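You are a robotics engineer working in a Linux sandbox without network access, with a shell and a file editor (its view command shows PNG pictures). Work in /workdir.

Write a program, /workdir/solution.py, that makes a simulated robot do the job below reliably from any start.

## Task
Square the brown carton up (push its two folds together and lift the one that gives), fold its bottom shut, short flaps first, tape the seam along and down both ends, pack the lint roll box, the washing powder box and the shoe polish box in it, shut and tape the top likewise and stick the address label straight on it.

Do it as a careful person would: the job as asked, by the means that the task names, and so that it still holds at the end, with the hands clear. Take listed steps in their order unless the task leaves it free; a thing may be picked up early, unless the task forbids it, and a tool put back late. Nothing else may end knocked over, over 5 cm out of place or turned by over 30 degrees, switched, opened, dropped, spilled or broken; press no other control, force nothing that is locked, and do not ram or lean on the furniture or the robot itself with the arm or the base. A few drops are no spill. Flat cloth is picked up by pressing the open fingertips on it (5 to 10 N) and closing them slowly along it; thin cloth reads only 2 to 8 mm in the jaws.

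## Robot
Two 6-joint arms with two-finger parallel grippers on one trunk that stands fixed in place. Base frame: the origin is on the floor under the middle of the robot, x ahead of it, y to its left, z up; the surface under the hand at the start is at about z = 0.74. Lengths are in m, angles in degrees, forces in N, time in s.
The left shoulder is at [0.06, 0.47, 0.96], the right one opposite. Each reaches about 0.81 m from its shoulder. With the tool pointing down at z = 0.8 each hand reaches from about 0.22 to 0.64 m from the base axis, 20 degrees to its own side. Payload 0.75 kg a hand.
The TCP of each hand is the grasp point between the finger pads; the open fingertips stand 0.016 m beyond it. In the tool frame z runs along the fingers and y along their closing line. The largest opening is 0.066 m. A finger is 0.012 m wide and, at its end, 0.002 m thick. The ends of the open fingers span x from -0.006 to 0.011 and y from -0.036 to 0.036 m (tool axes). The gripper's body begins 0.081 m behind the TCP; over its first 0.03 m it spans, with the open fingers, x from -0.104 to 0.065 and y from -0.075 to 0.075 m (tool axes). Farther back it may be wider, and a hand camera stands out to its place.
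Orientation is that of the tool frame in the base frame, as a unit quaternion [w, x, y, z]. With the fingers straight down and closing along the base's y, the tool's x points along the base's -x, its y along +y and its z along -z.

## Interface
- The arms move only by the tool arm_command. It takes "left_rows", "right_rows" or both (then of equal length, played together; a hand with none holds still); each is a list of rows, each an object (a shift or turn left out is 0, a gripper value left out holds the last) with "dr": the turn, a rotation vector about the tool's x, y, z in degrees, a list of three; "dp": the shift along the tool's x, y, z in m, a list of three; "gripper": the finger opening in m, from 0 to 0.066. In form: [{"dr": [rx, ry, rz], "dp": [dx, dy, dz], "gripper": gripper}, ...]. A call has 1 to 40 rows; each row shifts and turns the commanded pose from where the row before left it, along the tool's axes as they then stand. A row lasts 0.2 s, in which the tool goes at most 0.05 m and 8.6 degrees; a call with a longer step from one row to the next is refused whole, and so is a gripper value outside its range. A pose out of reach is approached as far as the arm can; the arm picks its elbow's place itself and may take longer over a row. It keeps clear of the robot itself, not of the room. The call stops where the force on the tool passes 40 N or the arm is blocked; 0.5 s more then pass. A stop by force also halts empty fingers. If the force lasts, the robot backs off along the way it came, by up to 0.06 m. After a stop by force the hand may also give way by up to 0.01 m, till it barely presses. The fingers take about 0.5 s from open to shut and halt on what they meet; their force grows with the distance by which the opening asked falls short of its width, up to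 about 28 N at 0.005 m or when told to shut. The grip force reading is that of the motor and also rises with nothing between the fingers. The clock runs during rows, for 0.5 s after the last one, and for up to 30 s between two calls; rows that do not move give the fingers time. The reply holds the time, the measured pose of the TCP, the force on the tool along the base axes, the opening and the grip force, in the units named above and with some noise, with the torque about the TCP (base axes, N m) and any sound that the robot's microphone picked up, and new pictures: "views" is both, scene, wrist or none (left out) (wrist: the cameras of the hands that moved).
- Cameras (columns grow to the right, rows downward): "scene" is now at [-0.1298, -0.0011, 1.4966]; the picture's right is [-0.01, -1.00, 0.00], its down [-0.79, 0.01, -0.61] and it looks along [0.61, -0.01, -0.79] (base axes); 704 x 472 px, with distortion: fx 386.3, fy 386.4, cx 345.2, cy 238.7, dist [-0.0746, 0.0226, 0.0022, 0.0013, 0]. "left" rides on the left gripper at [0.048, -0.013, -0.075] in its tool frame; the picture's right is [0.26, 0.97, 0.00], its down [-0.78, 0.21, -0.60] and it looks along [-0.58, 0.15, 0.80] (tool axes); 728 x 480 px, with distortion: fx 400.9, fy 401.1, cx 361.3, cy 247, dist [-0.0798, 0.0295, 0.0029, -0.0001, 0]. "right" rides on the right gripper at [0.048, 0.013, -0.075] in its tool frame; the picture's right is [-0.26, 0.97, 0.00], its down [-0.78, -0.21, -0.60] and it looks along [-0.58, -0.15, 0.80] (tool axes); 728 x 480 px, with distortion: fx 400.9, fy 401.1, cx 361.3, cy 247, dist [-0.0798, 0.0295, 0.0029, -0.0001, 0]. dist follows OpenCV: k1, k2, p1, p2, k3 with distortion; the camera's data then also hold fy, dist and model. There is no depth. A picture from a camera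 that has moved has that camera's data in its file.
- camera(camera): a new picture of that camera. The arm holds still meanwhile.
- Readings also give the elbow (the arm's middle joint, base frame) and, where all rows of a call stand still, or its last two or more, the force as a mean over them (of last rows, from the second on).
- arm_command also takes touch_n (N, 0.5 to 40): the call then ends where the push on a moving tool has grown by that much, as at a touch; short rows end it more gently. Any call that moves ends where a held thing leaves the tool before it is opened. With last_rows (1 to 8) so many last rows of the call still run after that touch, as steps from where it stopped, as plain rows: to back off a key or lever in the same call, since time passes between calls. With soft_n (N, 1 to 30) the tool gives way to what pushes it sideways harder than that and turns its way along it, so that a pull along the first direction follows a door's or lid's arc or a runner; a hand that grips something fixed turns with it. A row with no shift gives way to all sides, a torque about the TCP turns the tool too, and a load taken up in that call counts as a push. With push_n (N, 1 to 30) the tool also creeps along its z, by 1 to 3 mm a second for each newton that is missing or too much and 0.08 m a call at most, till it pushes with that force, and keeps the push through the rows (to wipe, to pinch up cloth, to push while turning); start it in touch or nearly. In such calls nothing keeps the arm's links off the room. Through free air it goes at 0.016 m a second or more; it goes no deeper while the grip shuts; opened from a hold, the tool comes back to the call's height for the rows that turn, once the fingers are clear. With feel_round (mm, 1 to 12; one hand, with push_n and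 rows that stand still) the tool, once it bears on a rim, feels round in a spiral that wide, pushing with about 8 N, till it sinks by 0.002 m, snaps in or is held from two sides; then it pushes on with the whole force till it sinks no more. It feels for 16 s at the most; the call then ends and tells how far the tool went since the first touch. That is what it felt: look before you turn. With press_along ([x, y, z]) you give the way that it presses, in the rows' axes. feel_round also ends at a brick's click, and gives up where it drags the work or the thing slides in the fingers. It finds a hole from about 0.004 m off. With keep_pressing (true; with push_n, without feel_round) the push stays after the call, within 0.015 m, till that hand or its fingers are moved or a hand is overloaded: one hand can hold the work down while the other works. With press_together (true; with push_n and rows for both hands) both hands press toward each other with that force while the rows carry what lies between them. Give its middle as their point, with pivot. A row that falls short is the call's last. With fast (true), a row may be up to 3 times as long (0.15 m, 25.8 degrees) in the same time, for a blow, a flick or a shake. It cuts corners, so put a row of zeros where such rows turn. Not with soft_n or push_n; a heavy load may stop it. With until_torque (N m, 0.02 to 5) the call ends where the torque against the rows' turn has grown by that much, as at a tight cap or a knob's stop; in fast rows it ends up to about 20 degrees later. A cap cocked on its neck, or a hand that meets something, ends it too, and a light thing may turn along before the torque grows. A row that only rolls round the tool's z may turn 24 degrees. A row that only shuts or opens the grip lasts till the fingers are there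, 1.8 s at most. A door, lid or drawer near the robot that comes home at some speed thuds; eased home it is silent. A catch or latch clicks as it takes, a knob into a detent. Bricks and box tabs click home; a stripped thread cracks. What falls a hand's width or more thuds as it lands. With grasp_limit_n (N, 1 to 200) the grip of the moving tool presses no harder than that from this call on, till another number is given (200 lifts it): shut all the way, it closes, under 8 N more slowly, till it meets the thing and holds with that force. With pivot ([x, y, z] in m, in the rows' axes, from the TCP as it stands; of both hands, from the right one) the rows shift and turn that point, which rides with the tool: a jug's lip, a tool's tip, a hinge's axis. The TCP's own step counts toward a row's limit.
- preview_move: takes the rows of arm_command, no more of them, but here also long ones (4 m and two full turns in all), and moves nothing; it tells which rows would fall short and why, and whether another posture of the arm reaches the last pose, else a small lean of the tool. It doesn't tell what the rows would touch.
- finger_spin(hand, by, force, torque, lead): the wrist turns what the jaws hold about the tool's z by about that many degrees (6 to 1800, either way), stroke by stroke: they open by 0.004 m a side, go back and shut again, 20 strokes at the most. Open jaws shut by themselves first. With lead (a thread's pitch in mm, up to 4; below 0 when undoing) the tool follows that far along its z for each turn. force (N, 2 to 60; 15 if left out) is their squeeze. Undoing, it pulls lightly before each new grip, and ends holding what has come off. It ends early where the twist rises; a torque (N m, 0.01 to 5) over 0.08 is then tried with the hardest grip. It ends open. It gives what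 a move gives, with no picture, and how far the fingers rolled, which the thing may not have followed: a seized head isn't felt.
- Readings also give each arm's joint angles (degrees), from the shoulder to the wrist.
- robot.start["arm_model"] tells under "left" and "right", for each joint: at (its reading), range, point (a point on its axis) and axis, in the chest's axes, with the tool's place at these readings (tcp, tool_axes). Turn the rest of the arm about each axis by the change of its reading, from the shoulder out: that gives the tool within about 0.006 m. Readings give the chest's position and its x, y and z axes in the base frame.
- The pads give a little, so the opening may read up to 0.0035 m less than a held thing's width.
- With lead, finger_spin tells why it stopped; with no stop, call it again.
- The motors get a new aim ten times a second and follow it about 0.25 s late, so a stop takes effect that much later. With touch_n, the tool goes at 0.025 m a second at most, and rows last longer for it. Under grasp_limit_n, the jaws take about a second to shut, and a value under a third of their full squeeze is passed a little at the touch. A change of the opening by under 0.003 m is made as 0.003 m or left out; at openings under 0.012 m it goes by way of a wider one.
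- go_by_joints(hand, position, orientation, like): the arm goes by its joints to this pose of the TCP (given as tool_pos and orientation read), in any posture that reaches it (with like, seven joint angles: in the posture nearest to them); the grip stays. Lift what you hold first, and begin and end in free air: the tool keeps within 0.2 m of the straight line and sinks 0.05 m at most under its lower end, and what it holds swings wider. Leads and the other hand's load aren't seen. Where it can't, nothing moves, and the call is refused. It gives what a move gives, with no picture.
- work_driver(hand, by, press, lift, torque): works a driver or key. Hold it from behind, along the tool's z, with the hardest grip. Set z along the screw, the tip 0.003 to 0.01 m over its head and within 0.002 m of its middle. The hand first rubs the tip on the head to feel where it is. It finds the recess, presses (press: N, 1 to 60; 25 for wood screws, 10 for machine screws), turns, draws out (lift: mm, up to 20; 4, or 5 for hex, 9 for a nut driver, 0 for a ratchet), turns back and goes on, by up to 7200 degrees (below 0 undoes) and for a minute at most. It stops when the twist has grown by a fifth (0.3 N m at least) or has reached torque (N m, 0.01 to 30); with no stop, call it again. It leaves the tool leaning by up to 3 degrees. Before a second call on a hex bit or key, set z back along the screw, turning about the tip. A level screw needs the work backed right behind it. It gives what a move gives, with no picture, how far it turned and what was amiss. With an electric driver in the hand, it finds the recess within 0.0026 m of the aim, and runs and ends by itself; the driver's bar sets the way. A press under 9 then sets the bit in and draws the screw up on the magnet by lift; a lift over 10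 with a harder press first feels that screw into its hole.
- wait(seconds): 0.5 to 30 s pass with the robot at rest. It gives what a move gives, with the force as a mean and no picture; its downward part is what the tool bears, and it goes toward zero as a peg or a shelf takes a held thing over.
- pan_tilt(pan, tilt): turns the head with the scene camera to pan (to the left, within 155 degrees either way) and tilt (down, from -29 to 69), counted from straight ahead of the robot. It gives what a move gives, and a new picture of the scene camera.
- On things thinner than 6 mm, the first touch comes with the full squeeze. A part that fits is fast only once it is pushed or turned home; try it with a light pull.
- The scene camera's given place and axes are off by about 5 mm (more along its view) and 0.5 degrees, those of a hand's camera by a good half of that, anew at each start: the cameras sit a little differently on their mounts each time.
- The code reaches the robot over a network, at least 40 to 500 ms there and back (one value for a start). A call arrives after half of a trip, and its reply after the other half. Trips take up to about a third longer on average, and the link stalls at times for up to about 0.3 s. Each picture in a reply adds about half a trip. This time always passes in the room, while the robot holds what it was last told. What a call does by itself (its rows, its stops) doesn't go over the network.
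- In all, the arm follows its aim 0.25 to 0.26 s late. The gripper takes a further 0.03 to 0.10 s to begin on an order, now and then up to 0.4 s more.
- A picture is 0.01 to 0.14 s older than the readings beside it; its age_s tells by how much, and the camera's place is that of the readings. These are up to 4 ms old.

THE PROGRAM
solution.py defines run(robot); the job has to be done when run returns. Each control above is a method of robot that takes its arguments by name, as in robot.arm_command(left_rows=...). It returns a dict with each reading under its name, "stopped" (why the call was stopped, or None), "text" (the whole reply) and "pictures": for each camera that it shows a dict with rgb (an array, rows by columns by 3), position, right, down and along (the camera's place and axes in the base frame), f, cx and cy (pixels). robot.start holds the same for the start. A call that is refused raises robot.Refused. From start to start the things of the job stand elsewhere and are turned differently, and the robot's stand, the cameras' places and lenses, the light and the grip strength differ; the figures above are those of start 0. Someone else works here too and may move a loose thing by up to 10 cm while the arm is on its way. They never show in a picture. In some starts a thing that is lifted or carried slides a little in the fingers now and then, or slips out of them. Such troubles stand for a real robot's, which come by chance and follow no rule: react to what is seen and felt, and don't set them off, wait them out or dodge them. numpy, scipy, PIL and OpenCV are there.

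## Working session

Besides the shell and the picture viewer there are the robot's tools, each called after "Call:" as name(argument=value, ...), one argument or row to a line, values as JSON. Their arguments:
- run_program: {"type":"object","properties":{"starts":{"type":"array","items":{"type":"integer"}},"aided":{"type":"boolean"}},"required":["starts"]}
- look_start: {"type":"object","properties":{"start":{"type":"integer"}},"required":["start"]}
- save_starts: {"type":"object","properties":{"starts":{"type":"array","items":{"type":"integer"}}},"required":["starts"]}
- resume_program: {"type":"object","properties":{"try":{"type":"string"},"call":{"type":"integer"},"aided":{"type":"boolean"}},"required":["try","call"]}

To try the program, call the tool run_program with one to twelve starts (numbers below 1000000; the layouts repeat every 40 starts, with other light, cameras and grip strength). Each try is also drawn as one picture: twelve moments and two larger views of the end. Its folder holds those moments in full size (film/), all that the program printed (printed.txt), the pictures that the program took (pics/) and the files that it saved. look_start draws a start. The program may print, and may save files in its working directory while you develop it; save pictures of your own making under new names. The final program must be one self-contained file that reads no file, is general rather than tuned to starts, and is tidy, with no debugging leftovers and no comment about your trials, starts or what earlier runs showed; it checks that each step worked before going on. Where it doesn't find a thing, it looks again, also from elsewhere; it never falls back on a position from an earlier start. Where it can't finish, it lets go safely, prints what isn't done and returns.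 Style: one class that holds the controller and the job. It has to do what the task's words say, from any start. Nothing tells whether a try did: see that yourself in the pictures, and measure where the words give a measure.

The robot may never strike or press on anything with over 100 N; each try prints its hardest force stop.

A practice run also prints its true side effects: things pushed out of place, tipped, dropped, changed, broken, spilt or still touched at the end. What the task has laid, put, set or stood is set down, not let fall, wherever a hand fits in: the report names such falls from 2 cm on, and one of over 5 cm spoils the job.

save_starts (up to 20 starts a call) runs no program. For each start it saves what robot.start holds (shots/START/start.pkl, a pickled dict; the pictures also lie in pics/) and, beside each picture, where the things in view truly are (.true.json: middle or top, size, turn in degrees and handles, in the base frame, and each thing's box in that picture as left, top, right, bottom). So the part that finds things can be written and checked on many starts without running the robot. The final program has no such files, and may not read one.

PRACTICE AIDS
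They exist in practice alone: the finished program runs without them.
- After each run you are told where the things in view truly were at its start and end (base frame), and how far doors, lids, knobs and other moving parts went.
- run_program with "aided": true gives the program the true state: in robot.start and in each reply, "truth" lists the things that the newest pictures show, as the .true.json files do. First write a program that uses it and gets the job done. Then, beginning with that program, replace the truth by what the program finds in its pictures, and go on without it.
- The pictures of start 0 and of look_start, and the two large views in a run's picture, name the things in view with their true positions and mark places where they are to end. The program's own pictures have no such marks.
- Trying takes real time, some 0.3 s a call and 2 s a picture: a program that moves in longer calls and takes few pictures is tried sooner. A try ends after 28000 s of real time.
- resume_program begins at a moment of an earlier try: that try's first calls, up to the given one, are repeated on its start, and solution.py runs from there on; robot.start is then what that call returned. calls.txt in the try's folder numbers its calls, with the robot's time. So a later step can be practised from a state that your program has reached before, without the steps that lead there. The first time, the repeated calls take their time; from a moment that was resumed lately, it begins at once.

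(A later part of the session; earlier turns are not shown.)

```bash
cd /workdir && cat src/d_ctrl.py src/e_look.py
```

```text
class Packer:
    """The controller of the two arms, and the job."""

    def __init__(self, robot):
        self.robot, self.reading, self.heard = robot, robot.start, []
        self.error = {camera: np.zeros(12) for camera in HANDS + ("scene",)}
        self.opening = {hand: OPEN for hand in HANDS}
        self.held = {hand: np.zeros((0, 4)) for hand in HANDS}
        self.payload = {hand: (0.0, NONE) for hand in HANDS}
        self.aim, self.aim_joints, self.sent, self.trim, self.drag = {}, {}, {}, {}, {}
        self.obstacles = {"platform": block((-0.117, 0, 0.79), 0, (0.6, 1.3, 0.086)),
                          "leaflets": block((0.96, 0, 0.85), 0, (0.4, 2, 0.3)),
                          "other work": block((0.6, 0.7, 0.78), 0, (0.56, 0.6, 0.1)),
                          "head": block((-0.25, 0, 1.3), 0, (0.3, 0.16, 0.9))}
        self.wood, self.things, self.way_back = {}, {}, {}
        self.carton = self.height = self.lower = self.gun = None
        for hand in HANDS:
            self.adopt(hand)

    # Readings

    def call(self, control, **arguments):
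        reply = getattr(self.robot, control)(**arguments)
        if "left_tool_pos" in reply:
            self.reading = reply
        self.heard += [line for line in reply["text"].split("\n") if line.startswith("heard")]
        return reply

    def read_pose(self, hand):
        w, x, y, z = self.reading[hand + "_orientation"]
        return np.array(self.reading[hand + "_tool_pos"]), Rotation.from_quat([x, y, z, w]).as_matrix()

    def joints(self, hand):
        """The true joint angles; the finer reading of the tool's pose sharpens them."""
        q = np.delete(self.reading[hand + "_joint angles"], 2)
        (place, axes), model = self.read_pose(hand), forward(hand, q)
        q = q + self.joint_change(hand, q, place - model[0], to_vector(axes @ model[1].T))
        return q + self.error[hand][:6]

    def joint_change(self, hand, q, shift, twist):
        scale = vec(1, 1, 1, 0.2, 0.2, 0.2)
        slopes = jacobian(hand, q) * scale[:, None]
        return np.linalg.solve(slopes.T @ slopes + 4e-4 * np.eye(6), slopes.T @ (np.r_[np.degrees(shift), twist] * scale))

    def pose(self, hand):
        return at(*forward(hand, self.joints(hand))[:2], NONE)

    def point(self, hand, tool_point=TIP):
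        place, axes, _ = self.pose(hand)
        return place + axes @ tool_point

    def width(self, hand):
        return self.reading[hand + "_width"]

    def adopt(self, hand):
        """Takes the hand's present pose as its aim, as the robot does after a stop."""
        self.aim_joints[hand], self.aim[hand], self.sent[hand] = self.joints(hand), self.pose(hand), self.read_pose(hand)
        self.trim[hand], self.drag[hand] = np.zeros(6), np.zeros(6)

    def shoot(self, camera, head=None):
        """A picture with its camera's pose as read; head is the pan and tilt for the scene camera."""
        if head is None or np.abs(np.subtract(self.reading["head pan, tilt"], head)).max() < 1:
            picture = self.call("camera", camera=camera)["pictures"][camera]
        else:
            picture = self.call("pan_tilt", pan=float(head[0]), tilt=float(head[1]))["pictures"][camera]
        shot = {key: picture[key] for key in ("f", "fy", "cx", "cy", "dist")}
        shot.update(camera=camera, rgb=np.ascontiguousarray(picture["rgb"], np.uint8), place=np.array(picture["position"]),
                    axes=frame(np.array(picture["along"]), x=np.array(picture["right"])),
                    arms=[self.spheres(hand, self.joints(hand)) for hand in HANDS])
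        if camera in HANDS:
            shot["q"] = self.joints(camera) - self.error[camera][:6]
        return shot

    # Room for the arms

    def spheres(self, hand, q, opening=None):
        """The hand, what it holds, the forearm and the upper arm (last twelve rows)."""
        tcp, axes, elbow, wrist = forward(hand, q)
        tool = np.r_[hand_spheres(self.opening[hand] if opening is None else opening), self.held[hand]]
        return np.r_[placed(tool, (tcp, axes)), rod(wrist, elbow, 0.042, 7), rod(elbow, shoulder(hand), 0.045, 5)]

    def room(self, hand, path, opening=None, ignore=(), extra=(), fingers=True, partner=True):
        """The least distance from anything at each posture of a path."""
        boxes = [box for name, box in self.obstacles.items() if not name.startswith(tuple(ignore))] + list(extra)
        others = rod(shoulder(hand), shoulder(hand) - 0.12 * Z, 0.08, 3)
        if partner:
            others = np.r_[others, self.spheres(OTHER[hand], self.aim_joints[OTHER[hand]])]
        gaps = []
        for q in path:
            body = self.spheres(hand, q, opening)[0 if fingers else 10:]
            gap = min(gap_between(body[:-8], others), gap_between(body[:-13], body[-4:]),
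                      (body[:, 2] - body[:, 3]).min() - TABLE, *(gap_to(body[:-2], box) for box in boxes))
            gaps.append(min(gap, gap_between(body, others[3:])) if partner else gap)
        return np.array(gaps)

    def trace(self, hand, waypoints, start=None):
        """Joint paths along waypoints that keep within the joints' ranges, for each bend of the wrist."""
        dense = [waypoints[0]]
        for a, b in zip(waypoints, waypoints[1:]):
            count = steps(a, b, 0.03, 12)
            dense += [between(a, b, (i + 1) / count) for i in range(count)]
        paths = []
        for q in inverse(hand, dense[0]) if start is None else [start]:
            path = []
            for waypoint in dense:
                last, q = q, nearest(hand, waypoint, q)
                if q is None or margin(q - self.error[hand][:6]) < 2 or np.abs(q - last).max() > 50:
                    break
                path.append(q)
            else:
                paths.append(np.array(path))
        return paths

    def ease(self, hand, path):
        """How well a joint path keeps from the joints' ends, a straight wrist and a stretched elbow; 1 at best."""
        return min(1, min(map(margin, path)) / 15, np.abs(path[:, 4]).min() / 25, (path[:, 2].min() - 20) / 25)

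    def workable(self, hand, waypoints, least=0.004, **options):
        return any(self.ease(hand, path) > 0.15 and self.room(hand, path, partner=False, **options).min() > least
                   for path in self.trace(hand, waypoints))

    def easiest(self, hand, choices, enough=0.6):
        """The first list of waypoints that the arm follows with enough ease, or else the one with the most."""
        return max(choices, key=lambda waypoints: min(enough, max((self.ease(hand, path) for path in self.trace(hand, waypoints)), default=-9)))

    def route(self, hand, goal):
        """Postures that lead through free air to the goal."""
        start, random = self.aim_joints[hand], np.random.default_rng(0)
        ends = self.room(hand, [start, goal]) - 0.004

        def free(a, b):
            path = np.linspace(a, b, int(np.abs(b - a).max() / 4) + 2)
            need = np.minimum(ends[0] + 0.001 * np.abs(path - start).max(1), ends[1] + 0.001 * np.abs(path - goal).max(1))
            return all(self.room(hand, [path[i]])[0] >= min(need[i], 0.03) for i in random.permutation(len(path)))

        if free(start, goal):
            return [goal]
        trees = [[start]], [[goal]]
        for attempt in range(3000):
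            near, far = trees[attempt % 2], trees[1 - attempt % 2]
            branch = near[random.integers(len(near)) if attempt > 150 else 0]
            via = branch[-1] + random.random() * (far[0][0] - branch[-1]) * (attempt % 3 > 0)
            via = via + random.normal(size=6) * vec(15, 15, 15, 25, 20, 25) * min(2, 0.4 + attempt / 100)
            if margin(via) < 8 or via[2] < 20 or not free(branch[-1], via):
                continue
            near.append(branch + [via])
            for other in sorted(far, key=lambda b: np.abs(b[-1] - via).sum())[:2] + far[:1]:
                if free(via, other[-1]):
                    way = near[-1] + other[::-1]
                    return (way[::-1] if attempt % 2 else way)[1:]
        raise Failed(f"the {hand} arm finds no free way")

    # Motion

    def command(self, hand, q, load):
        """The pose to ask for, so that the soft joints come to q and the tool exerts the load."""
        self.drag[hand] = np.clip(self.drag[hand] + (q - self.aim_joints[hand]) / 0.5, -1, 1)
        self.aim_joints[hand] = q
        weight, centre = self.payload[hand]
        load = load + np.r_[weight * Z, np.cross(forward(hand, q)[1] @ centre, weight * Z)]
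        ask = (q - self.error[hand][:6] + SAG * own_weight(hand, q) + FRICTION * self.drag[hand] + self.trim[hand]
               + jacobian(hand, q).T @ load / STIFFNESS)
        return forward(hand, np.clip(ask, LIMITS[:, 0] + 0.3, LIMITS[:, 1] - 0.3))[:2]

    def play(self, poses, grip, **options):
        """Sends the hands through lists of commanded poses; false if the robot stopped short."""
        rows = {hand: [] for hand in poses}
        for goals in zip(*poses.values()):
            legs = {hand: (at(*self.sent[hand], NONE), at(*goal, NONE)) for hand, goal in zip(poses, goals)}
            count = max(steps(a, b, 0.048, 8.3) for a, b in legs.values())
            for (hand, (a, b)), i in itertools.product(legs.items(), range(count)):
                (place, axes), self.sent[hand] = self.sent[hand], between(a, b, (i + 1) / count)[:2]
                rows[hand].append({"dp": (axes.T @ (self.sent[hand][0] - place)).tolist(),
                                   "dr": to_vector(axes.T @ self.sent[hand][1]).tolist(),
                                   **({"gripper": float(grip[hand])} if hand in grip else {})})
        self.opening.update(grip)
        for first in range(0, len(rows[next(iter(rows))]), 40):
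            reply = self.call("arm_command", **{hand + "_rows": rows[hand][first:first + 40] for hand in rows}, **options)
            if reply["stopped"] or "out of reach" in reply["text"]:
                for hand in rows:
                    self.adopt(hand)
                return False
        return True

    def move(self, paths, step=0.02, angle=6, grip=None, hold=0, **options):
        """Moves the hands together along equally long lists of waypoints, by so much a row."""
        aims = {hand: [(self.aim[hand], self.aim_joints[hand])] for hand in paths}
        for goals in zip(*paths.values()):
            legs = {hand: (aims[hand][-1][0], goal) for hand, goal in zip(paths, goals)}
            count = max(max(steps(a, b, step, angle), int(np.linalg.norm(b[2][:3] - a[2][:3]) / 3)) for a, b in legs.values())
            for (hand, (a, b)), i in itertools.product(legs.items(), range(count)):
                waypoint = between(a, b, (i + 1) / count)
                q = nearest(hand, waypoint, aims[hand][-1][1])
                if q is None or margin(q - self.error[hand][:6]) < -1:
                    raise Failed(f"the {hand} arm can't follow its path")
                aims[hand].append((waypoint, q))
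        poses = {}
        for hand, path in aims.items():
            poses[hand] = [self.command(hand, q, waypoint[2]) for waypoint, q in path[1:]]
            poses[hand] += poses[hand][-1:] * hold
            self.aim[hand] = path[-1][0]
        return self.play(poses, grip or {}, **options)

    def go(self, hand, *waypoints, grip=None, **options):
        return self.move({hand: waypoints}, grip=None if grip is None else {hand: grip}, **options)

    def shift(self, hand, by, **options):
        return self.go(hand, shifted(self.aim[hand], by), **options)

    def set_grip(self, hand, opening, force=200):
        return self.go(hand, self.aim[hand], grip=opening, hold=3 if force == 200 else 6, grasp_limit_n=force)

    def settle(self, *hands, within=0.002, but=(), rounds=4):
        """Trims the command till the fingertips are at their aim, except along the given directions."""
        for _ in range(rounds):
            astray = {}
            for hand in hands:
                place, axes, _ = self.pose(hand)
                miss, twist = self.aim[hand][0] - place, to_vector(self.aim[hand][1] @ axes.T)
                for direction in but:
                    miss, twist = miss - direction * (direction @ miss), NONE
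                if np.linalg.norm(miss) > within or np.linalg.norm(twist) > 600 * within:
                    self.trim[hand] = np.clip(self.trim[hand] + 0.8 * self.joint_change(
                        hand, self.aim_joints[hand], miss, twist), -4, 4)
                    astray[hand] = [self.aim[hand]]
            if not astray or not self.move(astray, hold=1):
                return

    def jump(self, hand, q):
        """Goes to a posture nearby by the joints, which also ties the rows' commanded pose down anew."""
        self.trim[hand] = np.zeros(6)
        place, axes = self.sent[hand] = self.command(hand, q, np.zeros(6))
        self.aim[hand] = at(*forward(hand, q)[:2], NONE)
        x, y, z, w = Rotation.from_matrix(axes).as_quat().tolist()
        try:
            stopped = self.call("go_by_joints", hand=hand, position=place.tolist(), orientation=[w, x, y, z],
                                like=np.insert(q - self.error[hand][:6], 2, 0).tolist())["stopped"]
        except self.robot.Refused:
            stopped = True
        if stopped:
            self.adopt(hand)
        return not stopped

    def travel(self, hand, goal, grip=None):
        """Takes the arm through free air to a posture."""
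        if grip is not None and grip != self.opening[hand]:
            self.set_grip(hand, grip)
        for _ in range(3):
            for via in self.route(hand, goal):
                start = self.aim_joints[hand]
                path = np.linspace(start, via, int(np.abs(via - start).max() / 6) + 2)[1:]
                if np.abs(np.r_[start[4], path[:, 4]]).min() < 15:
                    arrived = all(self.jump(hand, q) for q in path[::-1][::10][::-1])
                else:
                    arrived = self.play({hand: [self.command(hand, q, np.zeros(6)) for q in path]}, {})
                if not arrived:
                    break
            else:
                self.jump(hand, goal)
                if np.abs(self.joints(hand) - goal).max() < 12:
                    return
            self.adopt(hand)
        raise Failed(f"the {hand} arm is held up on its way")

    def approach(self, hand, waypoints, grip=None):
        """Travels to the first waypoint, in the posture in which the arm can best follow them all."""
        paths = self.trace(hand, waypoints)
        if not paths:
            raise Failed(f"the {hand} arm can't reach its work")
        best = max(paths, key=lambda path: self.ease(hand, path) - np.abs(path[0] - self.aim_joints[hand]).sum() / 1500)
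        self.travel(hand, best[0], grip)

    def rest(self, *hands):
        for hand in hands:
            if np.abs(self.aim_joints[hand] - REST).max() > 1:
                self.travel(hand, REST)

    def calibrate(self):
        """Finds the offsets of the joints and camera mounts from pictures taken in many postures."""
        self.obstacles["unseen"] = block((0.5, 0, 0.78), 0, (0.7, 1.4, 0.1))
        self.rest(*HANDS)
        shots = [self.shoot("scene", head) for head in ((15, 50), (-15, 50), (0, 55))]
        for hand in HANDS:
            for q in SURVEY:
                self.travel(hand, q)
                shots.append(self.shoot(hand))
            self.rest(hand)
        self.error, counts = adjust_bundle(shots)
        if counts[:2].min() < 100 or counts[2] < 20:
            raise Failed("the cameras could not be calibrated")
        for hand in HANDS:
            self.aim_joints[hand] = self.aim_joints[hand] + self.error[hand][:6]
            self.aim[hand] = at(*forward(hand, self.aim_joints[hand])[:2], NONE)
        for camera, error in self.error.items():
            self.wood[camera] = wood_colour([corrected(shot, error) for shot in shots if shot["camera"] == camera])

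    # Looking

    def look(self, camera="scene", head=(0, 55)):
        view = corrected(self.shoot(camera, head if camera == "scene" else None), self.error[camera])
        view["colour"] = log_colour(view["rgb"]) - self.wood[camera]
        return view

    def find_flat(self, view):
        guesses = candidates(view, "card", TABLE + 0.01, FLAT, np.arange(45, 136, 5))
        return best_fit([fit([view], flat_model, guess, (0.02, 0.02, 6), "card") for guess in guesses], 0.12)

    def find_box(self, view, name):
        """A box on the table: its middle and the heading of its long side."""
        (colour, size), fits = GOODS[name], []
        for x, y, _ in candidates(view, colour, TABLE + size[2] / 2, size + 0.01, np.arange(0, 180, 15), 4):
            if clearance([on_table((x, y, 0), (0.01, 0.01, 0.01))], self.blocks_of("gun")) > 0.005:
                rough = [fit([view], box_model(size), (x, y, yaw), (0.012, 0.012, 14), colour, scales=(1, 0.4, 0.15))
                         for yaw in range(0, 180, 20)]
                fits.append(fit([view], box_model(size), best_fit(rough, -1), (0.005, 0.005, 8), colour))
        return best_fit(fits, 0.2)

    def find_label(self, view):
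        fits = []
        for guess in candidates(view, "white", TABLE + LABEL_HEIGHT, LABEL, np.arange(-60, 61, 10), 6):
            place, quality = fit([view], label_model, guess, (0.015, 0.015, 12), "white")
            feeder = np.array([vec(*place[:2], TABLE + LABEL_HEIGHT) + turn(Z, place[2]) @ vec(x, y, 0)
                               for x in (0, 0.03, 0.06) for y in (-0.048, 0.048)])
            if sample(likeness(view, "dark"), project(view, feeder)).mean() > 0.5:
                fits.append((place, quality))
        return best_fit(fits, 0.3)

    def find_gun(self, view):
        hubs = candidates(view, "red", TABLE + 0.053, (0.064, 0.064), [0], 4)
        rough = [fit([view], gun_model, (*(hub - turn(Z, yaw) @ ROLL)[:2], yaw), (0.01, 0.01, 10), "gun", scales=(1, 0.4))
                 for hub in hubs for yaw in range(-45, 61, 15)]
        guess = best_fit(rough, 0.1)
        return None if guess is None else best_fit([fit([view], gun_model, guess, (0.005, 0.005, 4), "gun")], 0.2)

    def blocks_of(self, *names):
        return [box for key, box in self.obstacles.items() if key.startswith(names)]

    def note(self, name, place):
        self.things[name] = place
        self.obstacles.update({f"{name} {k}": box for k, box in enumerate(blocks(name, place))})

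    def forget(self, name):
        self.obstacles = {key: box for key, box in self.obstacles.items() if not key.startswith(name)}

    def views(self):
        """Pictures of the table, from ever more places."""
        yield self.look()
        self.rest(*HANDS)
        for head in ((0, 55), (20, 48), (-20, 48)):
            yield self.look(head=head)
        for hand in HANDS:
            for q in SURVEY[[7, 4, 1]]:
                self.travel(hand, q)
                yield self.look(hand)
            self.rest(hand)

    def locate(self, *names):
        """Finds things on the table afresh."""
        missing = list(names)
        for view in self.views():
            for name in list(missing):
                place = self.find_box(view, name) if name in GOODS else getattr(self, "find_" + name)(view)
                if place is not None and in_sight(view, np.concatenate(MODELS[name][0](place)[0])).mean() > 0.6:
                    self.note(name, place)
                    missing.remove(name)
            if not missing:
                return
        raise Failed("not found: " + ", ".join(missing))

    def refine(self, name, *cameras):
        """Measures a thing from close by; false if it is no longer where it was."""
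        model, colour, least = MODELS[name]
        place, quality = fit([self.look(camera) for camera in cameras], model, self.things[name], (0.012, 0.012, 10), colour)
        log("refine", name, place, place - self.things[name], quality)
        if quality > least:
            self.note(name, place)
        return quality > least
```

```bash
cd /workdir && cat src/h_flaps.py src/i_tape.py src/l_job.py
```

```text
    # The standing carton. Its sides are the near and far end and the right and left long side.

    def stand(self, place, lower):
        """Notes where the carton stands with its upper flaps open; lower is the angle of the flaps beneath."""
        self.carton, self.lower = np.r_[place[:3], np.zeros(5)], lower
        self.height = TABLE + WALL + (0.001 if lower else FLAP)
        self.enclose()

    def enclose(self):
        axes = turn(Z, self.carton[2])
        points = np.concatenate(carton_model(self.height, self.lower)(self.carton)[0]) @ axes
        self.obstacles["carton"] = block(axes @ (points.min(0) + points.max(0)) / 2, self.carton[2], np.ptp(points, 0))

    def fit_carton(self, view, shift=NONE):
        model = carton_model(self.height, self.lower)
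        place, quality = fit([view], model, self.carton + np.r_[shift, np.zeros(5)], (0.02, 0.02, 10, 2 if self.lower else 12, 8, 8, 8, 8), "card")
        return np.r_[place[:4], self.carton[4:]], quality * coverage(view, model(place)[0], "card")

    def carton_stayed(self, within=0.012):
        """Measures the carton past the arms; false if it is no longer where it was."""
        place, quality = self.fit_carton(self.look())
        log("stayed", place, quality); self.say()
        stayed = quality > 0.1 and np.all(np.abs(place - self.carton)[:3] < vec(1, 1, 500) * within)
        if stayed:
            self.carton = place
        return stayed

    def find_carton(self):
        """Measures the carton with the arms out of the way, and searches for it if need be."""
        self.rest(*HANDS)
        for view in self.views():
            fits = [self.fit_carton(view)]
            if fits[0][1] < 0.13:
                model = carton_model(self.height, self.lower)
                shifts = itertools.product(np.linspace(-0.12, 0.12, 9), np.linspace(-0.12, 0.12, 9), range(-45, 46, 15))
                shifts = sorted(shifts, key=lambda shift: -coverage(view, model(self.carton + np.r_[shift, np.zeros(5)])[0], "card"))
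                fits += [self.fit_carton(view, shift) for shift in shifts[:25]]
            place = best_fit(fits, 0.12)
            log("carton", place, fits[0][1], max(f[1] for f in fits)); self.say()
            if place is not None:
                self.carton = place
                return self.enclose()
        raise Failed("the carton is lost from sight")

    def get_ready(self, plan, *openings):
        """Takes hands to the start of the paths that plan gives, and again if the carton has been moved meanwhile."""
        for _ in range(3):
            for (hand, path), opening in zip(plan().items(), itertools.cycle(openings)):
                self.approach(hand, path, opening)
            if self.carton_stayed():
                return plan()
            self.find_carton()
        raise Failed("the carton doesn't stay in its place")

    def rim(self):
        """The middle of the carton's upper face and the ways from there to its near end and to its right side."""
        return vec(*self.carton[:2], self.height + WALL + 0.001), heading(self.carton[2]), heading(self.carton[2] + 90 + self.carton[3])

    def together(self, *stages, **options):
        return self.move({hand: [stage[hand] for stage in stages] for hand in HANDS}, **options)

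    def at_short_flaps(self, place, lift=0.0):
        """Waypoints that pinch both upright short flaps; the place is the carton's x, y, heading and skew."""
        centre, along = vec(*place[:2], self.height + WALL + 0.05 + lift), heading(place[2])
        normal, right = heading(place[2] + place[3]), heading(place[2] + place[3] + 90)
        return {"left": at(centre + along * (LONG - 0.002) + normal * 0.012, frame(-normal * sin(18) - Z * cos(18), x=right), NONE),
                "right": at(centre - along * (LONG - 0.002), frame(-right * sin(12) - Z * cos(12), x=right), NONE)}

    def pinch(self, hand, path):
        self.go(hand, *path)
        self.settle(hand)
        self.set_grip(hand, 0)
        log("pinch", self.width(hand))

    def carry_carton(self, goal):
        """Carries the open carton to a goal by its short flaps and sets it square; the right hand keeps its hold."""
        def plan():
            stages = [self.at_short_flaps(*stage) for stage in ((self.carton, 0.06), (self.carton,), ((*goal, 0),), ((*goal, 0), 0.06))]
            return {hand: [stage[hand] for stage in stages] for hand in HANDS}

        for hand, path in reversed(self.get_ready(plan, 0.05).items()):
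            self.pinch(hand, path[:2])
        place = vec(*goal, 0 if self.lower else 2)
        self.together(self.at_short_flaps(self.carton, 0.006), self.at_short_flaps(place, 0.006), self.at_short_flaps(place),
                      step=0.008, angle=3, hold=1)
        self.carton[:4] = place
        self.peek()
        self.let_go("left", 0.05)
        self.enclose()

    def on_flap(self, side, angle, radius, offset=0.0, clear=0.0):
        """A point over a flap's outside, at a radius from its hinge; the offset goes to the left side or the near end."""
        middle, along, right = self.rim()
        out = (along, -along, right, -right)[side]
        hinge = middle + (out * (LONG - 0.002) - right * offset - 0.004 * Z if side < 2 else out * (SHORT - 0.002) + along * offset - 0.001 * Z)
        return hinge + radius * (Z * cos(angle) - out * sin(angle)) + clear * (out * cos(angle) + Z * sin(angle))

    def folding(self, flap):
        """Waypoints that fold a flap in. The finger's side bears down on its edge, so the carton doesn't slide."""
        way, offset, end = ((180, 0.01, 62), (-40, 0.04, 85), (-80, -0.01, 88), (130, 0.03, 80))[flap]
        way, start = heading(self.carton[2] + way), np.clip(self.carton[4 + flap], -25, 45)
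        path = [at(self.on_flap(flap, angle, FLAP, offset), sloping(way, np.interp(angle, (-25, 0, 20, 60, 88), (-22, 0, 3, 18, 36))),
                   vec(0.014, 0, -0.004), -(3, 4.5)[flap > 1] / sin(max(angle, 35)) * Z) for angle in np.linspace(start, end, 7)]
        return [shifted(path[0], 0.04 * Z), shifted(path[0], 0.012 * Z), shifted(path[0], NONE), *path]

    def fold(self, hand, flap):
        """Creases a flap, which then springs half way back."""
        self.approach(hand, self.folding(flap), 0)
        self.carton_stayed(0.03)
        path = self.folding(flap)
        self.go(hand, *path[:2])
        self.settle(hand)
        self.go(hand, *path[2:6], step=0.006); self.peek()
        self.go(hand, *path[6:], step=0.006, hold=1); self.peek()
        self.go(hand, *(shifted(path[-k], lift * Z) for k, lift in ((2, -0.005), (3, 0), (4, 0.005), (4, 0.03))), step=0.01); self.peek()
        self.carton[4 + flap] = 40

    def lift_off(self, hand, height=0.07):
        back = -unit(self.aim[hand][1][:, 2] * (1, 1, 0))
        self.go(hand, shifted(self.aim[hand], 0.02 * Z + 0.003 * back), shifted(self.aim[hand], height * Z + 0.03 * back), step=0.012)

    def pressing(self, flap, axes, tip, radius, offset, end, force):
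        """Waypoints on which a fingertip presses a creased flap down to an angle."""
        path = [at(self.on_flap(flap, angle, radius, offset, 0.002), axes, tip, -force * np.interp(angle, (50, 90), (0, 1)) * Z)
                for angle in np.linspace(45, end, 5)]
        return [shifted(path[0], 0.055 * Z), *path]

    def press(self, hand, path):
        """Presses flaps down along a path, and makes sure that they went."""
        if not self.go(hand, *path, step=0.008, hold=1) or self.pose(hand)[0][2] > path[-1][0][2] + 0.018:
            raise Failed("a flap doesn't go down")
        log("press", (self.pose(hand)[0] - path[-1][0]) * 1000)

    def hold_down(self, hand, flap):
        """Keeps the near or the right flap shut with the fingertips."""
        self.carton_stayed(0.03)
        way, pitch, *press = (180, 35, 0.042, 0.03, 100, 6) if flap == NEAR else (-65, 58, 0.05, -0.035, 90, 11)
        path = self.pressing(flap, sloping(heading(self.carton[2] + way), pitch), vec(0.011, 0, 0.016), *press)
        self.go(hand, path[0])
        self.settle(hand)
        self.press(hand, path[1:]); self.peek()
        self.carton[4 + flap] = press[2]

    def crease_far_flap(self):
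        """Pinches the far flap against its wall, so that it stays in."""
        def plan():
            middle, along, right = self.rim()
            axes = frame(-right * sin(12) - Z * cos(12), x=right)
            inner = vec(0.0025, np.sign(axes[:, 1] @ along) * 0.034, 0.015)
            return self.pressing(FAR, axes, inner, 0.05, 0.005, 135, 4) + [at(self.on_flap(FAR, 180, 0.042, 0.005), axes)]

        self.approach("right", plan(), OPEN)
        self.carton_stayed(0.03)
        path = plan()
        self.go("right", path[0])
        self.settle("right")
        self.press("right", path[1:]); self.peek()
        self.set_grip("right", 0, 10); self.peek()
        self.set_grip("right", OPEN)
        self.go("right", *(shifted(waypoint, NONE) for waypoint in path[-2::-1]), step=0.012); self.peek()
        self.carton[4 + FAR] = 98

    def straddling(self):
        """Waypoints that press the left flap shut too, with a fingertip of the left hand on each long flap."""
        middle, along, right = self.rim()
        holds = [at(middle + 0.065 * along, sloping(heading(self.carton[2] + way), pitch), vec(0.011, 0, 0.016), -14 * Z)
                 for way, pitch in ((185, 58), (195, 58), (195, 35))]
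        return self.easiest("left", [[shifted(hold, z * Z - t * right) for z, t in ((0.09, 0.014), (0.04, 0.014), (0.02, 0.004), (0, 0))]
                                     + [hold] for hold in holds])

    def fold_flaps(self):
        """Folds the upper flaps in, the short ones first; the left hand ends holding them shut."""
        self.fold("left", NEAR)
        self.hold_down("left", NEAR)
        self.let_go("right", away=0.055 * Z)
        self.fold("right", FAR)
        self.crease_far_flap(); self.mark("far")
        self.fold("right", RIGHT)
        self.hold_down("right", RIGHT)
        self.lift_off("left", 0.11); self.mark("right")
        self.fold("left", LEFT)
        self.hold_shut()
        self.lift_off("right")

    def hold_shut(self):
        self.approach("left", self.straddling(), OPEN)
        self.carton_stayed(0.03)
        path = self.straddling()
        self.go("left", path[0])
        self.settle("left")
        self.press("left", path[1:]); self.peek()
        self.carton[4:] = 90
        self.enclose()

    # Taping

    def gun_path(self, place, slip=0.0):
        """Waypoints that take the lying gun by its handle and raise it about its nose, so that it swings down in the jaws."""
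        nose = vec(*place[:2], TABLE + 0.029) + turn(Z, place[2]) @ (GRIP + 0.215 * X)

        def raised(angle, side, yaw, slew):
            axes = turn(Z, place[2] + slew * angle / 56)
            return at(nose + axes @ vec(-cos(angle), 0, sin(angle)) * (0.215 - slip), axes @ turn(Z, yaw)
                      @ turn(X, side * (1 - angle / 56)) @ turn(Y, 15 - 0.35 * angle) @ DOWN @ turn(Z, 180), NONE)

        arcs = [[raised(angle, *(way * vec(*choice))) for angle in (0, 14, 28, 42, 56)]
                for choice in ((0, 0, 0), (0, 0, 12), (3, 2, 14), (6, 3, 16)) for way in (1, -1)]
        back = -0.04 * heading(place[2])
        return self.easiest("right", [[shifted(arc[0], 0.08 * Z), *arc, shifted(arc[-1], 0.12 * Z + back)] for arc in arcs], 0.3)

    def hold_gun(self, pose):
        self.gun = vec(*pose)
        origin, axes = gun_in_hand(self.gun)
        self.held["right"], self.payload["right"] = placed(GUN_SPHERES, (origin, axes)), (4.0, origin + axes @ vec(0.02, -0.01, 0))

    def dangling(self, pitch):
        """The waypoint at which the gun hangs beside the carton, in line with the seam."""
        return at(vec(0.45, -0.45, 1.1), sloping(heading(self.carton[2] - 90), pitch), NONE)

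    def measure_gun(self):
        """Finds how the gun sits in the jaws; false if it isn't there."""
        place, axes, _ = self.pose("right")

        def model(p):
            origin, turned = gun_in_hand(p)
            return gun_shape(place + axes @ origin, axes @ turned)

        views = [self.look(head=(-15, 45)), self.look("left")]
        views[1]["arms"][0] = self.spheres("left", self.joints("left"), OPEN + 0.02)
        pose, quality = max((fit(views, model, (self.gun[0] + swing, 0, 0, self.gun[3], 0), (5, 3, 3, 0.008, 0.003), "gun")
                             for swing in (0, -8, 8)), key=lambda found: found[1])
        log("gun", pose, quality); self.gun_truth()
        if quality > 0.2:
            self.hold_gun(pose)
        return quality > 0.2

    def take_gun(self):
        for _ in range(3):
            self.approach("right", self.gun_path(self.things["gun"]), 0.055)
            if self.refine("gun", "right", "scene"):
                break
            self.rest("right")
            place = self.find_gun(self.look(head=(-20, 48)))
            if place is not None:
                self.note("gun", place)
        else:
            raise Failed("the tape gun is not found")
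        path = self.gun_path(self.things["gun"])
        self.go("right", shifted(path[1], 0.04 * Z))
        self.settle("right")
        self.pinch("right", path[1:2])
        self.forget("gun")
        self.hold_gun((15, 0, 0, 0, 0))
        self.go("right", *path[2:], step=0.015)
        self.approach("right", [self.dangling(90), self.dangling(-12)])

    def aim_gun(self):
        """Lets the gun swing in the eased jaws to where the arm can lead it along the whole seam, and brings it to the far end."""
        pitch = 54
        for _ in range(3):
            self.go("right", self.dangling(55))
            self.set_grip("right", 0, 16)
            for tilt in (-12, pitch, 40):
                self.go("right", self.dangling(tilt), angle=3, hold=2)
            self.set_grip("right", 0)
            self.hold_gun((53, 0, 0, -0.014, 0))
            self.go("right", shifted(self.rolling(-0.16, 0.035, 0), -0.03 * self.rim()[2]), hold=2)
            if not self.measure_gun():
                raise Failed("the tape gun is not in the hand")
            if abs(self.gun[0] - 53) < 7:
                return
            pitch += np.clip(self.gun[0] - 53, -12, 12)
        raise Failed("the gun doesn't swing into line")

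    def put_gun_back(self):
        place = self.things["gun"]
        path = self.gun_path(place, self.gun[3])[::-1]
        self.go("right", self.dangling(40), self.dangling(90))
        self.hold_gun((22, *self.gun[1:]))
        self.approach("right", path)
        self.go("right", *path[1:-1], step=0.012, hold=1); self.peek('red tape gun')
        self.let_go("right", 0.055, 0.09 * Z)
        self.note("gun", place)
        self.gun = None

    def rolling(self, s, z, lean, push=0.0, press=0.0):
        """The waypoint with the roller's axis at s along the seam and z over it, and the gun leaning back.

        A push along the seam turns the gun a little in the jaws."""
        middle, along, right = self.rim()
        origin, axes = gun_in_hand(self.gun + vec(0, np.clip(np.interp(lean, (0, 20), (2, 0)) - 1.5 * push, -8, 8), 0, 0, 0))
        return at(middle + s * along + z * Z, frame(heading(self.carton[2] + 90), x=along * sin(lean) - Z * cos(lean)) @ axes.T,
                  origin + axes @ ROLLER, push * along - press * Z)

    def roll(self, *stages):
        """Runs the roller through stages; true if tape was heard to come off the roll."""
        self.heard.clear()
        self.go("right", *(self.rolling(*stage) for stage in stages), step=0.008, angle=3, hold=1)
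        self.peek_gun()
        return "rip" in "".join(self.heard)

    def roller_lead(self):
        """How far the roller has run ahead of its aim, as it does when it loses what it bears on."""
        origin, axes = gun_in_hand(self.gun)
        roller = origin + axes @ ROLLER
        lead = self.point("right", roller) - self.aim["right"][0] - self.aim["right"][1] @ roller
        log("lead", lead @ self.rim()[1], lead[2])
        return lead

    def steadying(self):
        """Waypoints on which the left hand holds the carton down beside the seam."""
        middle, along, right = self.rim()
        hold = at(middle + 0.04 * along - 0.055 * right, sloping(heading(self.carton[2] + 124), 42), vec(0.011, 0, 0.016), -19 * Z)
        return [shifted(hold, 0.04 * Z), shifted(hold, NONE), hold]

    def lay_tape(self):
        """Lays one strip up the far end, along the seam and down the near end, and cuts it."""
        end, top, tail = LONG + ROLLER_RADIUS, ROLLER_RADIUS - 0.001, -0.052
        self.carton_stayed(0.03)
        self.roll((-0.16, 0.03, 15))
        self.measure_gun()
        self.roll((-0.16, tail, 18))
        self.settle("right")
        for push in (4.8, 6.3, 7.8):
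            if self.roll((-end - 0.005, tail, 18), (-end, tail, 18, push), (-end, -0.016, 18, push)):
                break
        else:
            raise Failed("the tape doesn't take on the far end")
        self.roll((-end, -0.008, 18, push - 1))
        for z in (0.006, 0.014, 0.022, 0.03):
            self.roll((-end, z, 18, 3.2))
            if self.roller_lead() @ self.rim()[1] > 0.015:
                break
        for s in (-0.088, -0.08, -0.072):
            self.roll((s - 0.006, z + 0.01, 18), (s, top, 18, 0.5, 1), (s, top, 18, 0.5, 8))
            if self.roller_lead() @ self.rim()[1] > -0.015:
                break
            self.roll((-end, z + 0.01, 18))
        else:
            raise Failed("the roller doesn't get onto the carton")
        self.roll((-0.035, top, 18, 0.5, 8.5)); self.mark("half")
        self.measure_gun()
        self.lift_off("left", 0.04)
        path = self.steadying()
        self.approach("left", path, 0)
        self.go("left", *path[1:], step=0.008)
        self.roll((0, top, 4, 0.5, 8.5), (0.04, top, -13, 0.5, 8), (0.08, top, -33, 0.5, 7), (0.105, top, -45, 0.5, 6.5)); self.mark("edge")
        for s in end + np.arange(-1, 4) * 0.008:
            self.roll((s, top, -46, 0, 6))
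            if self.roller_lead()[2] < -0.013:
                break
        lean = next((lean for lean in (-67, -65, -63, -61) if any(self.room("right", path, ignore=["carton"]).min() > 0.01 for path in self.trace(
            "right", [self.rolling(s + 0.014, -0.024, lean), self.rolling(end, tail - 0.004, lean, -4.8)]))), -59)
        self.roll((s + 0.014, -0.008, -50), (s + 0.014, -0.024, lean))
        self.roll((end, -0.018, lean, -4.8))
        self.roll((end, tail - 0.004, lean, -4.8))
        self.roll((end + 0.05, tail, -32))
        self.go("right", *(self.rolling(*stage) for stage in ((end + 0.05, 0.04, -32), (0, 0.07, 0), (-0.17, 0.04, 5))))
        self.lift_off("left")

    def tape_share(self, view, first, last, offsets):
        """The share of a line along the seam or down an end where tape shows, against the bare card on both sides."""
        right = self.rim()[2]

        def tint(offset):
            return sample(view["colour"], project(view, np.linspace(first, last, 20) + offset * right))[:, :2].sum(1)

        return np.mean(np.max([tint(offset) for offset in offsets], 0) - np.median([tint(-0.058), tint(0.058)]) > 0.18)

    def taped(self):
        self.find_carton()
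        (middle, along, _), near = self.rim(), self.look()
        self.approach("right", [at(middle - 0.22 * along + 0.05 * Z, frame(0.3 * along - Z, x=-along))], OPEN)
        shares = [self.tape_share(near, middle - 0.104 * along, middle + 0.104 * along, [offset]) for offset in (-0.005, 0.005)]
        shares += [self.tape_share(view, edge - 0.008 * Z, edge - 0.036 * Z, (-0.015, 0, 0.015))
                   for view, edge in ((near, middle + LONG * along), (self.look("right"), middle - LONG * along))]
        log("tape", np.array(shares))
        return min(shares) > 0.85

    def tape(self):
        for attempt in range(3):
            if attempt:
                self.hold_shut()
            self.take_gun()
            self.aim_gun(); self.mark("ready")
            self.lay_tape()
            self.put_gun_back()
            if self.taped():
                return
        raise Failed("the tape doesn't cover the seam and both ends")

    # The job

    def shut(self):
        self.carry_carton(self.shutting_place()); self.mark("carried")
        self.fold_flaps()

    def fill(self):
        self.bend_left_flap(0, -80); self.mark("splayed")
        self.pack()
        self.close_ranks(); self.mark("packed")
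        self.bend_left_flap(-50, -3)

    def survey(self):
        self.calibrate()
        self.locate("gun", "label", "flat", *GOODS); self.check()
        self.forget("unseen")

    def withdraw(self, hand):
        """Sets down what the hand still carries and takes it clear."""
        if hand == "right" and self.gun is not None:
            self.shift(hand, 0.1 * Z)
            self.put_gun_back()
        elif hand in self.way_back:
            self.approach(hand, self.way_back[hand])
            self.go(hand, *self.way_back[hand], step=0.008)
            self.let_go(hand)
        elif self.room(hand, [self.joints(hand)])[0] < 0.02:
            self.let_go(hand, away=NONE)
            self.shift(hand, 0.04 * (Z - self.aim[hand][1][:, 2]))
        self.rest(hand)

    def work(self):
        steps_left = [("find the things", self.survey), ("square the carton up", self.square_up), ("stand it up", self.stand_up),
                      ("fold the bottom", self.shut), ("tape the bottom", self.tape), ("turn it over", self.turn_over),
                      ("pack the boxes", self.fill), ("fold the top", self.shut), ("tape the top", self.tape),
                      ("stick the label on", self.stick_label)]; self.skip(steps_left)
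        try:
            while steps_left:
                steps_left[0][1]()
                steps_left.pop(0); self.stage()
            self.rest(*HANDS)
        except (Failed, self.robot.Refused) as trouble:
            print(f"Stopped: {trouble}. Not done: " + ", ".join(name for name, _ in steps_left)); self.trace_back()
            for hand in reversed(HANDS):
                with contextlib.suppress(Failed, self.robot.Refused):
                    self.withdraw(hand)


def run(robot):
    Packer(robot).work()
```

```bash
cd /workdir && ls runs | tail -30 | tr '\n' ' '; for r in 111_start0 126_start0 130_start24 130_start36; do echo "--- $r"; grep -A40 'carried' runs/$r/log.txt | grep -v '^stayed' | cut -c1-130 | head -28; done
```

```text
104_start0 105_start0 106_start0 107_start0 108_start0 109_start0 110_start0 111_start0 112_start0 113_start0 114_start0 115_start0 116_start0 117_start0 118_start0 119_start0 120_start0 121_start0 122_start0 123_start0 124_start0 125_start0 126_start0 127_start0 128_start0 129_start0 130_start0 130_start24 130_start36 130_start7 --- 111_start0
--- 126_start0
== mark 608 carried t=1036
#613 T KB=90 carton:[0.447, -0.087, 0.794] y-44 t90 fB=90 fT=-9 lB=90 lw=90 rB=90
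#617 T KB=90 carton:[0.447, -0.087, 0.793] y-45 t90 fB=90 fT=-9 lB=90 lT=20 lw=90 rB=90
#619 T KB=90 carton:[0.449, -0.09, 0.792] y-45 t90 fB=90 fT=-9 lB=90 lT=56 lw=90 rB=90
#621 T KB=90 carton:[0.449, -0.089, 0.792] y-45 t90 fB=90 fT=-9 lB=90 lT=27 lw=90 rB=90
#622 T KB=90 carton:[0.449, -0.089, 0.792] y-45 t90 fB=90 fT=-9 lB=90 lT=27 lw=90 rB=90
#628 T KB=90 carton:[0.449, -0.089, 0.792] y-45 t90 fB=90 fT=-9 lB=90 lT=99 lw=90 rB=90
#636 T KB=90 carton:[0.449, -0.089, 0.792] y-45 t90 fB=90 fT=-9 lB=90 lT=100 lw=90 rB=90
#640 T KB=90 carton:[0.449, -0.089, 0.792] y-45 t90 fB=90 fT=-9 lB=90 lT=100 lw=90 rB=90 rT=25
#642 T KB=90 carton:[0.449, -0.089, 0.792] y-45 t90 fB=90 fT=-9 lB=90 lT=100 lw=90 rB=90 rT=88
#644 T KB=90 carton:[0.449, -0.089, 0.792] y-45 t90 fB=90 fT=-9 lB=90 lT=100 lw=90 rB=90 rT=45
#650 T KB=90 carton:[0.449, -0.089, 0.792] y-45 t90 fB=90 fT=-9 lB=90 lT=100 lw=90 rB=90 rT=45
#656 T KB=90 carton:[0.449, -0.089, 0.792] y-45 t90 fB=90 fT=-9 lB=90 lT=100 lw=90 rB=90 rT=138
#658 T KB=90 carton:[0.454, -0.096, 0.792] y-45 t90 fB=90 fT=-9 lB=90 lT=103 lw=90 rB=90 rT=172
#661 T KB=90 carton:[0.454, -0.096, 0.792] y-45 t90 fB=90 fT=-9 lB=90 lT=103 lw=90 rB=90 rT=98
== mark 661 far t=1124
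REFUSED go_by_joints it found no way there; nothing moved
#670 T KB=90 carton:[0.454, -0.096, 0.792] y-45 t90 fB=90 fT=-9 lB=90 lT=103 lw=90 rB=90 rT=98
#674 T KB=90 KT=30 carton:[0.454, -0.096, 0.792] y-45 t90 fB=90 fT=-9 lB=90 lT=103 lw=90 rB=90 rT=98
#676 T KB=90 KT=87 carton:[0.454, -0.096, 0.792] y-45 t90 fB=90 fT=-9 lB=90 lT=103 lw=90 rB=90 rT=98
#678 T KB=90 KT=44 carton:[0.454, -0.096, 0.792] y-45 t90 fB=90 fT=-9 lB=90 lT=103 lw=90 rB=90 rT=98
#679 T KB=90 KT=44 carton:[0.454, -0.096, 0.792] y-45 t90 fB=90 fT=-9 lB=90 lT=103 lw=90 rB=90 rT=98
#684 T KB=90 KT=91 carton:[0.454, -0.096, 0.792] y-45 t90 fB=90 fT=-9 lB=90 lT=103 lw=90 rB=90 rT=98
== mark 685 right t=1160
REFUSED go_by_joints it found no way there; nothing moved
#691 T KB=90 KT=90 carton:[0.454, -0.096, 0.792] y-45 t90 fB=90 fT=-9 lB=90 lT=90 lw=90 rB=90 rT=98
#695 T KB=90 KT=90 carton:[0.454, -0.096, 0.792] y-45 t90 fB=90 fT=22 lB=90 lT=90 lw=90 rB=90 rT=98
#697 T KB=90 KT=90 carton:[0.454, -0.096, 0.792] y-45 t90 fB=90 fT=84 lB=90 lT=90 lw=90 rB=90 rT=98
--- 130_start24
== mark 143 carried t=300
#148 T KB=-8 carton:[0.335, -0.175, 0.867] y-42 t90 lw=93
#151 T KB=-8 carton:[0.335, -0.176, 0.867] y-42 t90 lB=19 lw=93
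#153 T KB=-8 carton:[0.334, -0.175, 0.866] y-42 t90 lB=58 lw=92
#155 T KB=-8 carton:[0.334, -0.176, 0.866] y-42 t90 lB=28 lw=92
#156 T KB=-8 carton:[0.334, -0.176, 0.866] y-42 t90 lB=28 lw=92
press [ 1.733 -0.148 -1.183]
#160 T KB=-8 carton:[0.334, -0.176, 0.866] y-42 t90 lB=98 lw=92
#168 T KB=-8 carton:[0.334, -0.176, 0.866] y-42 t90 lB=99 lw=92
#175 T KB=-8 carton:[0.333, -0.174, 0.866] y-42 t90 lB=99 lw=91 rB=18
#177 T KB=-8 carton:[0.33, -0.17, 0.866] y-42 t90 lB=99 lw=89 rB=81
#179 T KB=-8 carton:[0.327, -0.168, 0.866] y-42 t90 lB=99 lw=88 rB=42
#185 T KB=-8 carton:[0.327, -0.168, 0.866] y-42 t90 lB=99 lw=88 rB=42
press [-3.289  3.9    7.632]
#190 T KB=-8 KT=2 carton:[0.328, -0.167, 0.866] y-42 t90 lB=99 lw=88 rB=135
#192 T KB=-8 carton:[0.333, -0.175, 0.866] y-41 t90 lB=100 lw=89 rB=172
#195 T KB=-8 carton:[0.332, -0.176, 0.866] y-42 t90 lB=100 lw=89 rB=94
== mark 195 far t=397
REFUSED go_by_joints it found no way there; nothing moved
#202 T KB=-8 carton:[0.332, -0.176, 0.866] y-42 t90 lB=100 lw=89 rB=94
#205 T KB=-8 KT=3 carton:[0.334, -0.174, 0.866] y-42 t90 fB=27 lB=100 lw=89 rB=94
#207 T KB=-8 carton:[0.331, -0.177, 0.866] y-42 t90 fB=90 fT=2 lB=100 lw=89 rB=94
#209 T KB=-8 carton:[0.331, -0.177, 0.866] y-42 t90 fB=46 fT=2 lB=100 lw=89 rB=94
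#210 T KB=-8 carton:[0.331, -0.177, 0.866] y-42 t90 fB=46 fT=2 lB=100 lw=89 rB=94
press [-0.522 -1.828 -3.26 ]
#213 T KB=-8 carton:[0.332, -0.176, 0.866] y-42 t90 fB=91 fT=2 lB=100 lw=89 rB=96
== mark 214 right t=434
#219 T KB=-8 carton:[0.332, -0.176, 0.866] y-42 t90 fB=90 lB=90 lw=89 rB=94
--- 130_start36
== mark 144 carried t=259
#149 T KB=-9 carton:[0.339, -0.157, 0.868] y-40 t90 lw=91
#152 T KB=-9 carton:[0.339, -0.158, 0.868] y-40 t90 lB=19 lw=91
#154 T KB=-8 carton:[0.338, -0.158, 0.867] y-40 t90 lB=57 lw=90
#156 T KB=-9 carton:[0.337, -0.156, 0.867] y-40 t90 lB=28 lw=91
#157 T KB=-9 carton:[0.337, -0.156, 0.867] y-40 t90 lB=28 lw=91
press [ 0.176  0.266 -3.495]
#160 T KB=-9 carton:[0.337, -0.157, 0.867] y-40 t90 lB=100 lw=91
#168 T KB=-9 carton:[0.338, -0.158, 0.866] y-40 t90 lB=101 lw=91
#171 T KB=-9 carton:[0.337, -0.158, 0.866] y-40 t90 lB=101 lw=91 rB=25
#173 T KB=-9 carton:[0.338, -0.157, 0.866] y-40 t90 lB=101 lw=91 rB=85
#175 T KB=-9 carton:[0.335, -0.155, 0.866] y-40 t90 lB=102 lw=89 rB=42
#181 T KB=-9 carton:[0.335, -0.155, 0.866] y-40 t90 lB=102 lw=89 rB=42
press [-1.765  3.339 11.524]
#188 T KB=-9 carton:[0.336, -0.153, 0.866] y-40 t90 lB=102 lw=89 rB=132
#190 T KB=-9 carton:[0.341, -0.162, 0.866] y-39 t90 lB=104 lw=89 rB=172
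#193 T KB=-9 carton:[0.341, -0.161, 0.866] y-39 t90 lB=104 lw=89 rB=96
== mark 193 far t=343
#200 T KB=-9 carton:[0.341, -0.161, 0.866] y-39 t90 lB=104 lw=89 rB=96
#207 T KB=-9 KT=7 carton:[0.347, -0.153, 0.866] y-39 t90 fB=21 fT=-3 lB=103 lw=89 rB=96
#209 T KB=-9 carton:[0.342, -0.159, 0.866] y-39 t90 fB=82 fT=3 lB=104 lw=89 rB=96
#211 T KB=-9 carton:[0.342, -0.16, 0.866] y-39 t90 fB=41 fT=3 lB=104 lw=89 rB=96
#212 T KB=-9 carton:[0.342, -0.16, 0.866] y-39 t90 fB=41 fT=3 lB=104 lw=89 rB=96
press [-1.138 -2.02  -3.05 ]
#218 T KB=-9 carton:[0.341, -0.161, 0.866] y-39 t90 fB=91 fT=4 lB=104 lw=89 rB=98
== mark 219 right t=380
#224 T KB=-9 carton:[0.342, -0.16, 0.866] y-39 t90 fB=90 fT=3 lB=90 lw=89 rB=96
#227 T KB=16 carton:[0.341, -0.16, 0.866] y-39 t90 fB=90 fT=3 lB=90 lw=89 rB=96
```

```bash
cd /workdir && cat dev/crop.py dev/pics.py; ls runs/130_start0 runs/130_start0/pics | tail -15; tail -12 runs/130_start0/calls.txt | cut -c1-200; cd dev; python crop.py 130_start0 '(155,159)' 3 2 0.2
```

```text
from off import *
import glob
run=sys.argv[1]; run=glob.glob(f'/workdir/runs/{run}*')[0].split('/')[-1]; K=load(run); z=float(sys.argv[3]) if len(sys.argv)>3 else 2
I=eval(sys.argv[2]) if sys.argv[2]!='all' else range(len(K)); ims=[]; r=int(sys.argv[5]) if len(sys.argv)>5 else 75
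for i in I:
    n,v,t,e,s=K[i] if abs(i)<len(K) and sys.argv[2][0]!='(' else min(K,key=lambda k:abs(k[0]-i))
    if v['camera']!='scene': ims.append(cv2.resize(v['rgb'],None,fx=2*r*z/480,fy=2*r*z/480,interpolation=cv2.INTER_AREA)); continue
    c=s[0] if s[0] is not None else (.38,-.08); u=np.clip(project(v,vec(c[0],c[1],.85)).astype(int),r,(704-r,472-r))
    im=cv2.resize(v['rgb'][u[1]-r:u[1]+r,u[0]-r:u[0]+r],None,fx=z,fy=z,interpolation=cv2.INTER_CUBIC); cv2.putText(im,str(n),(3,14),0,.5,(0,255,255)); ims.append(im)
sheet(ims,int(sys.argv[4]) if len(sys.argv)>4 else 5)
from off import *
import glob
run=sys.argv[1]; run=glob.glob(f'/workdir/runs/{run}*')[0].split('/')[-1]; K=load(run); z=float(sys.argv[3]) if len(sys.argv)>3 else .6
I=eval(sys.argv[2]) if len(sys.argv)>2 and sys.argv[2]!='all' else range(len(K)); print([(K[i][0],K[i][1]['camera'][0]) for i in I])
sheet([cv2.resize(K[i][1]['rgb'],None,fx=z,fy=z,interpolation=cv2.INTER_AREA) for i in I],int(sys.argv[4]) if len(sys.argv)>4 else 2)
157_scene.png
165_scene.json
165_scene.png
172_scene.json
172_scene.png
176_scene.json
176_scene.png
178_scene.json
178_scene.png
180_scene.json
180_scene.png
181_scene.json
181_scene.png
185_scene.json
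185_scene.png
158 287.0 s arm_command
159 287.1 s camera
160 289.0 s arm_command
161 289.9 s arm_command
162 291.3 s arm_command
163 294.7 s arm_command
164 295.5 s go_by_joints
165 297.3 s arm_command
166 298.4 s arm_command
167 299.8 s arm_command
168 304.4 s arm_command
169 305.2 s go_by_jointsTraceback (most recent call last):
  File "/workdir/dev/crop.py", line 4, in <module>
    I=eval(sys.argv[2]) if sys.argv[2]!='all' else range(len(K)); ims=[]; r=int(sys.argv[5]) if len(sys.argv)>5 else 75
                                                                            ~~~^^^^^^^^^^^^^
ValueError: invalid literal for int() with base 10: '0.2'
```

```bash
cd /workdir/dev; python crop.py 130_start0 '(155,159)' 3 2 90
```

```text
(no output)
```

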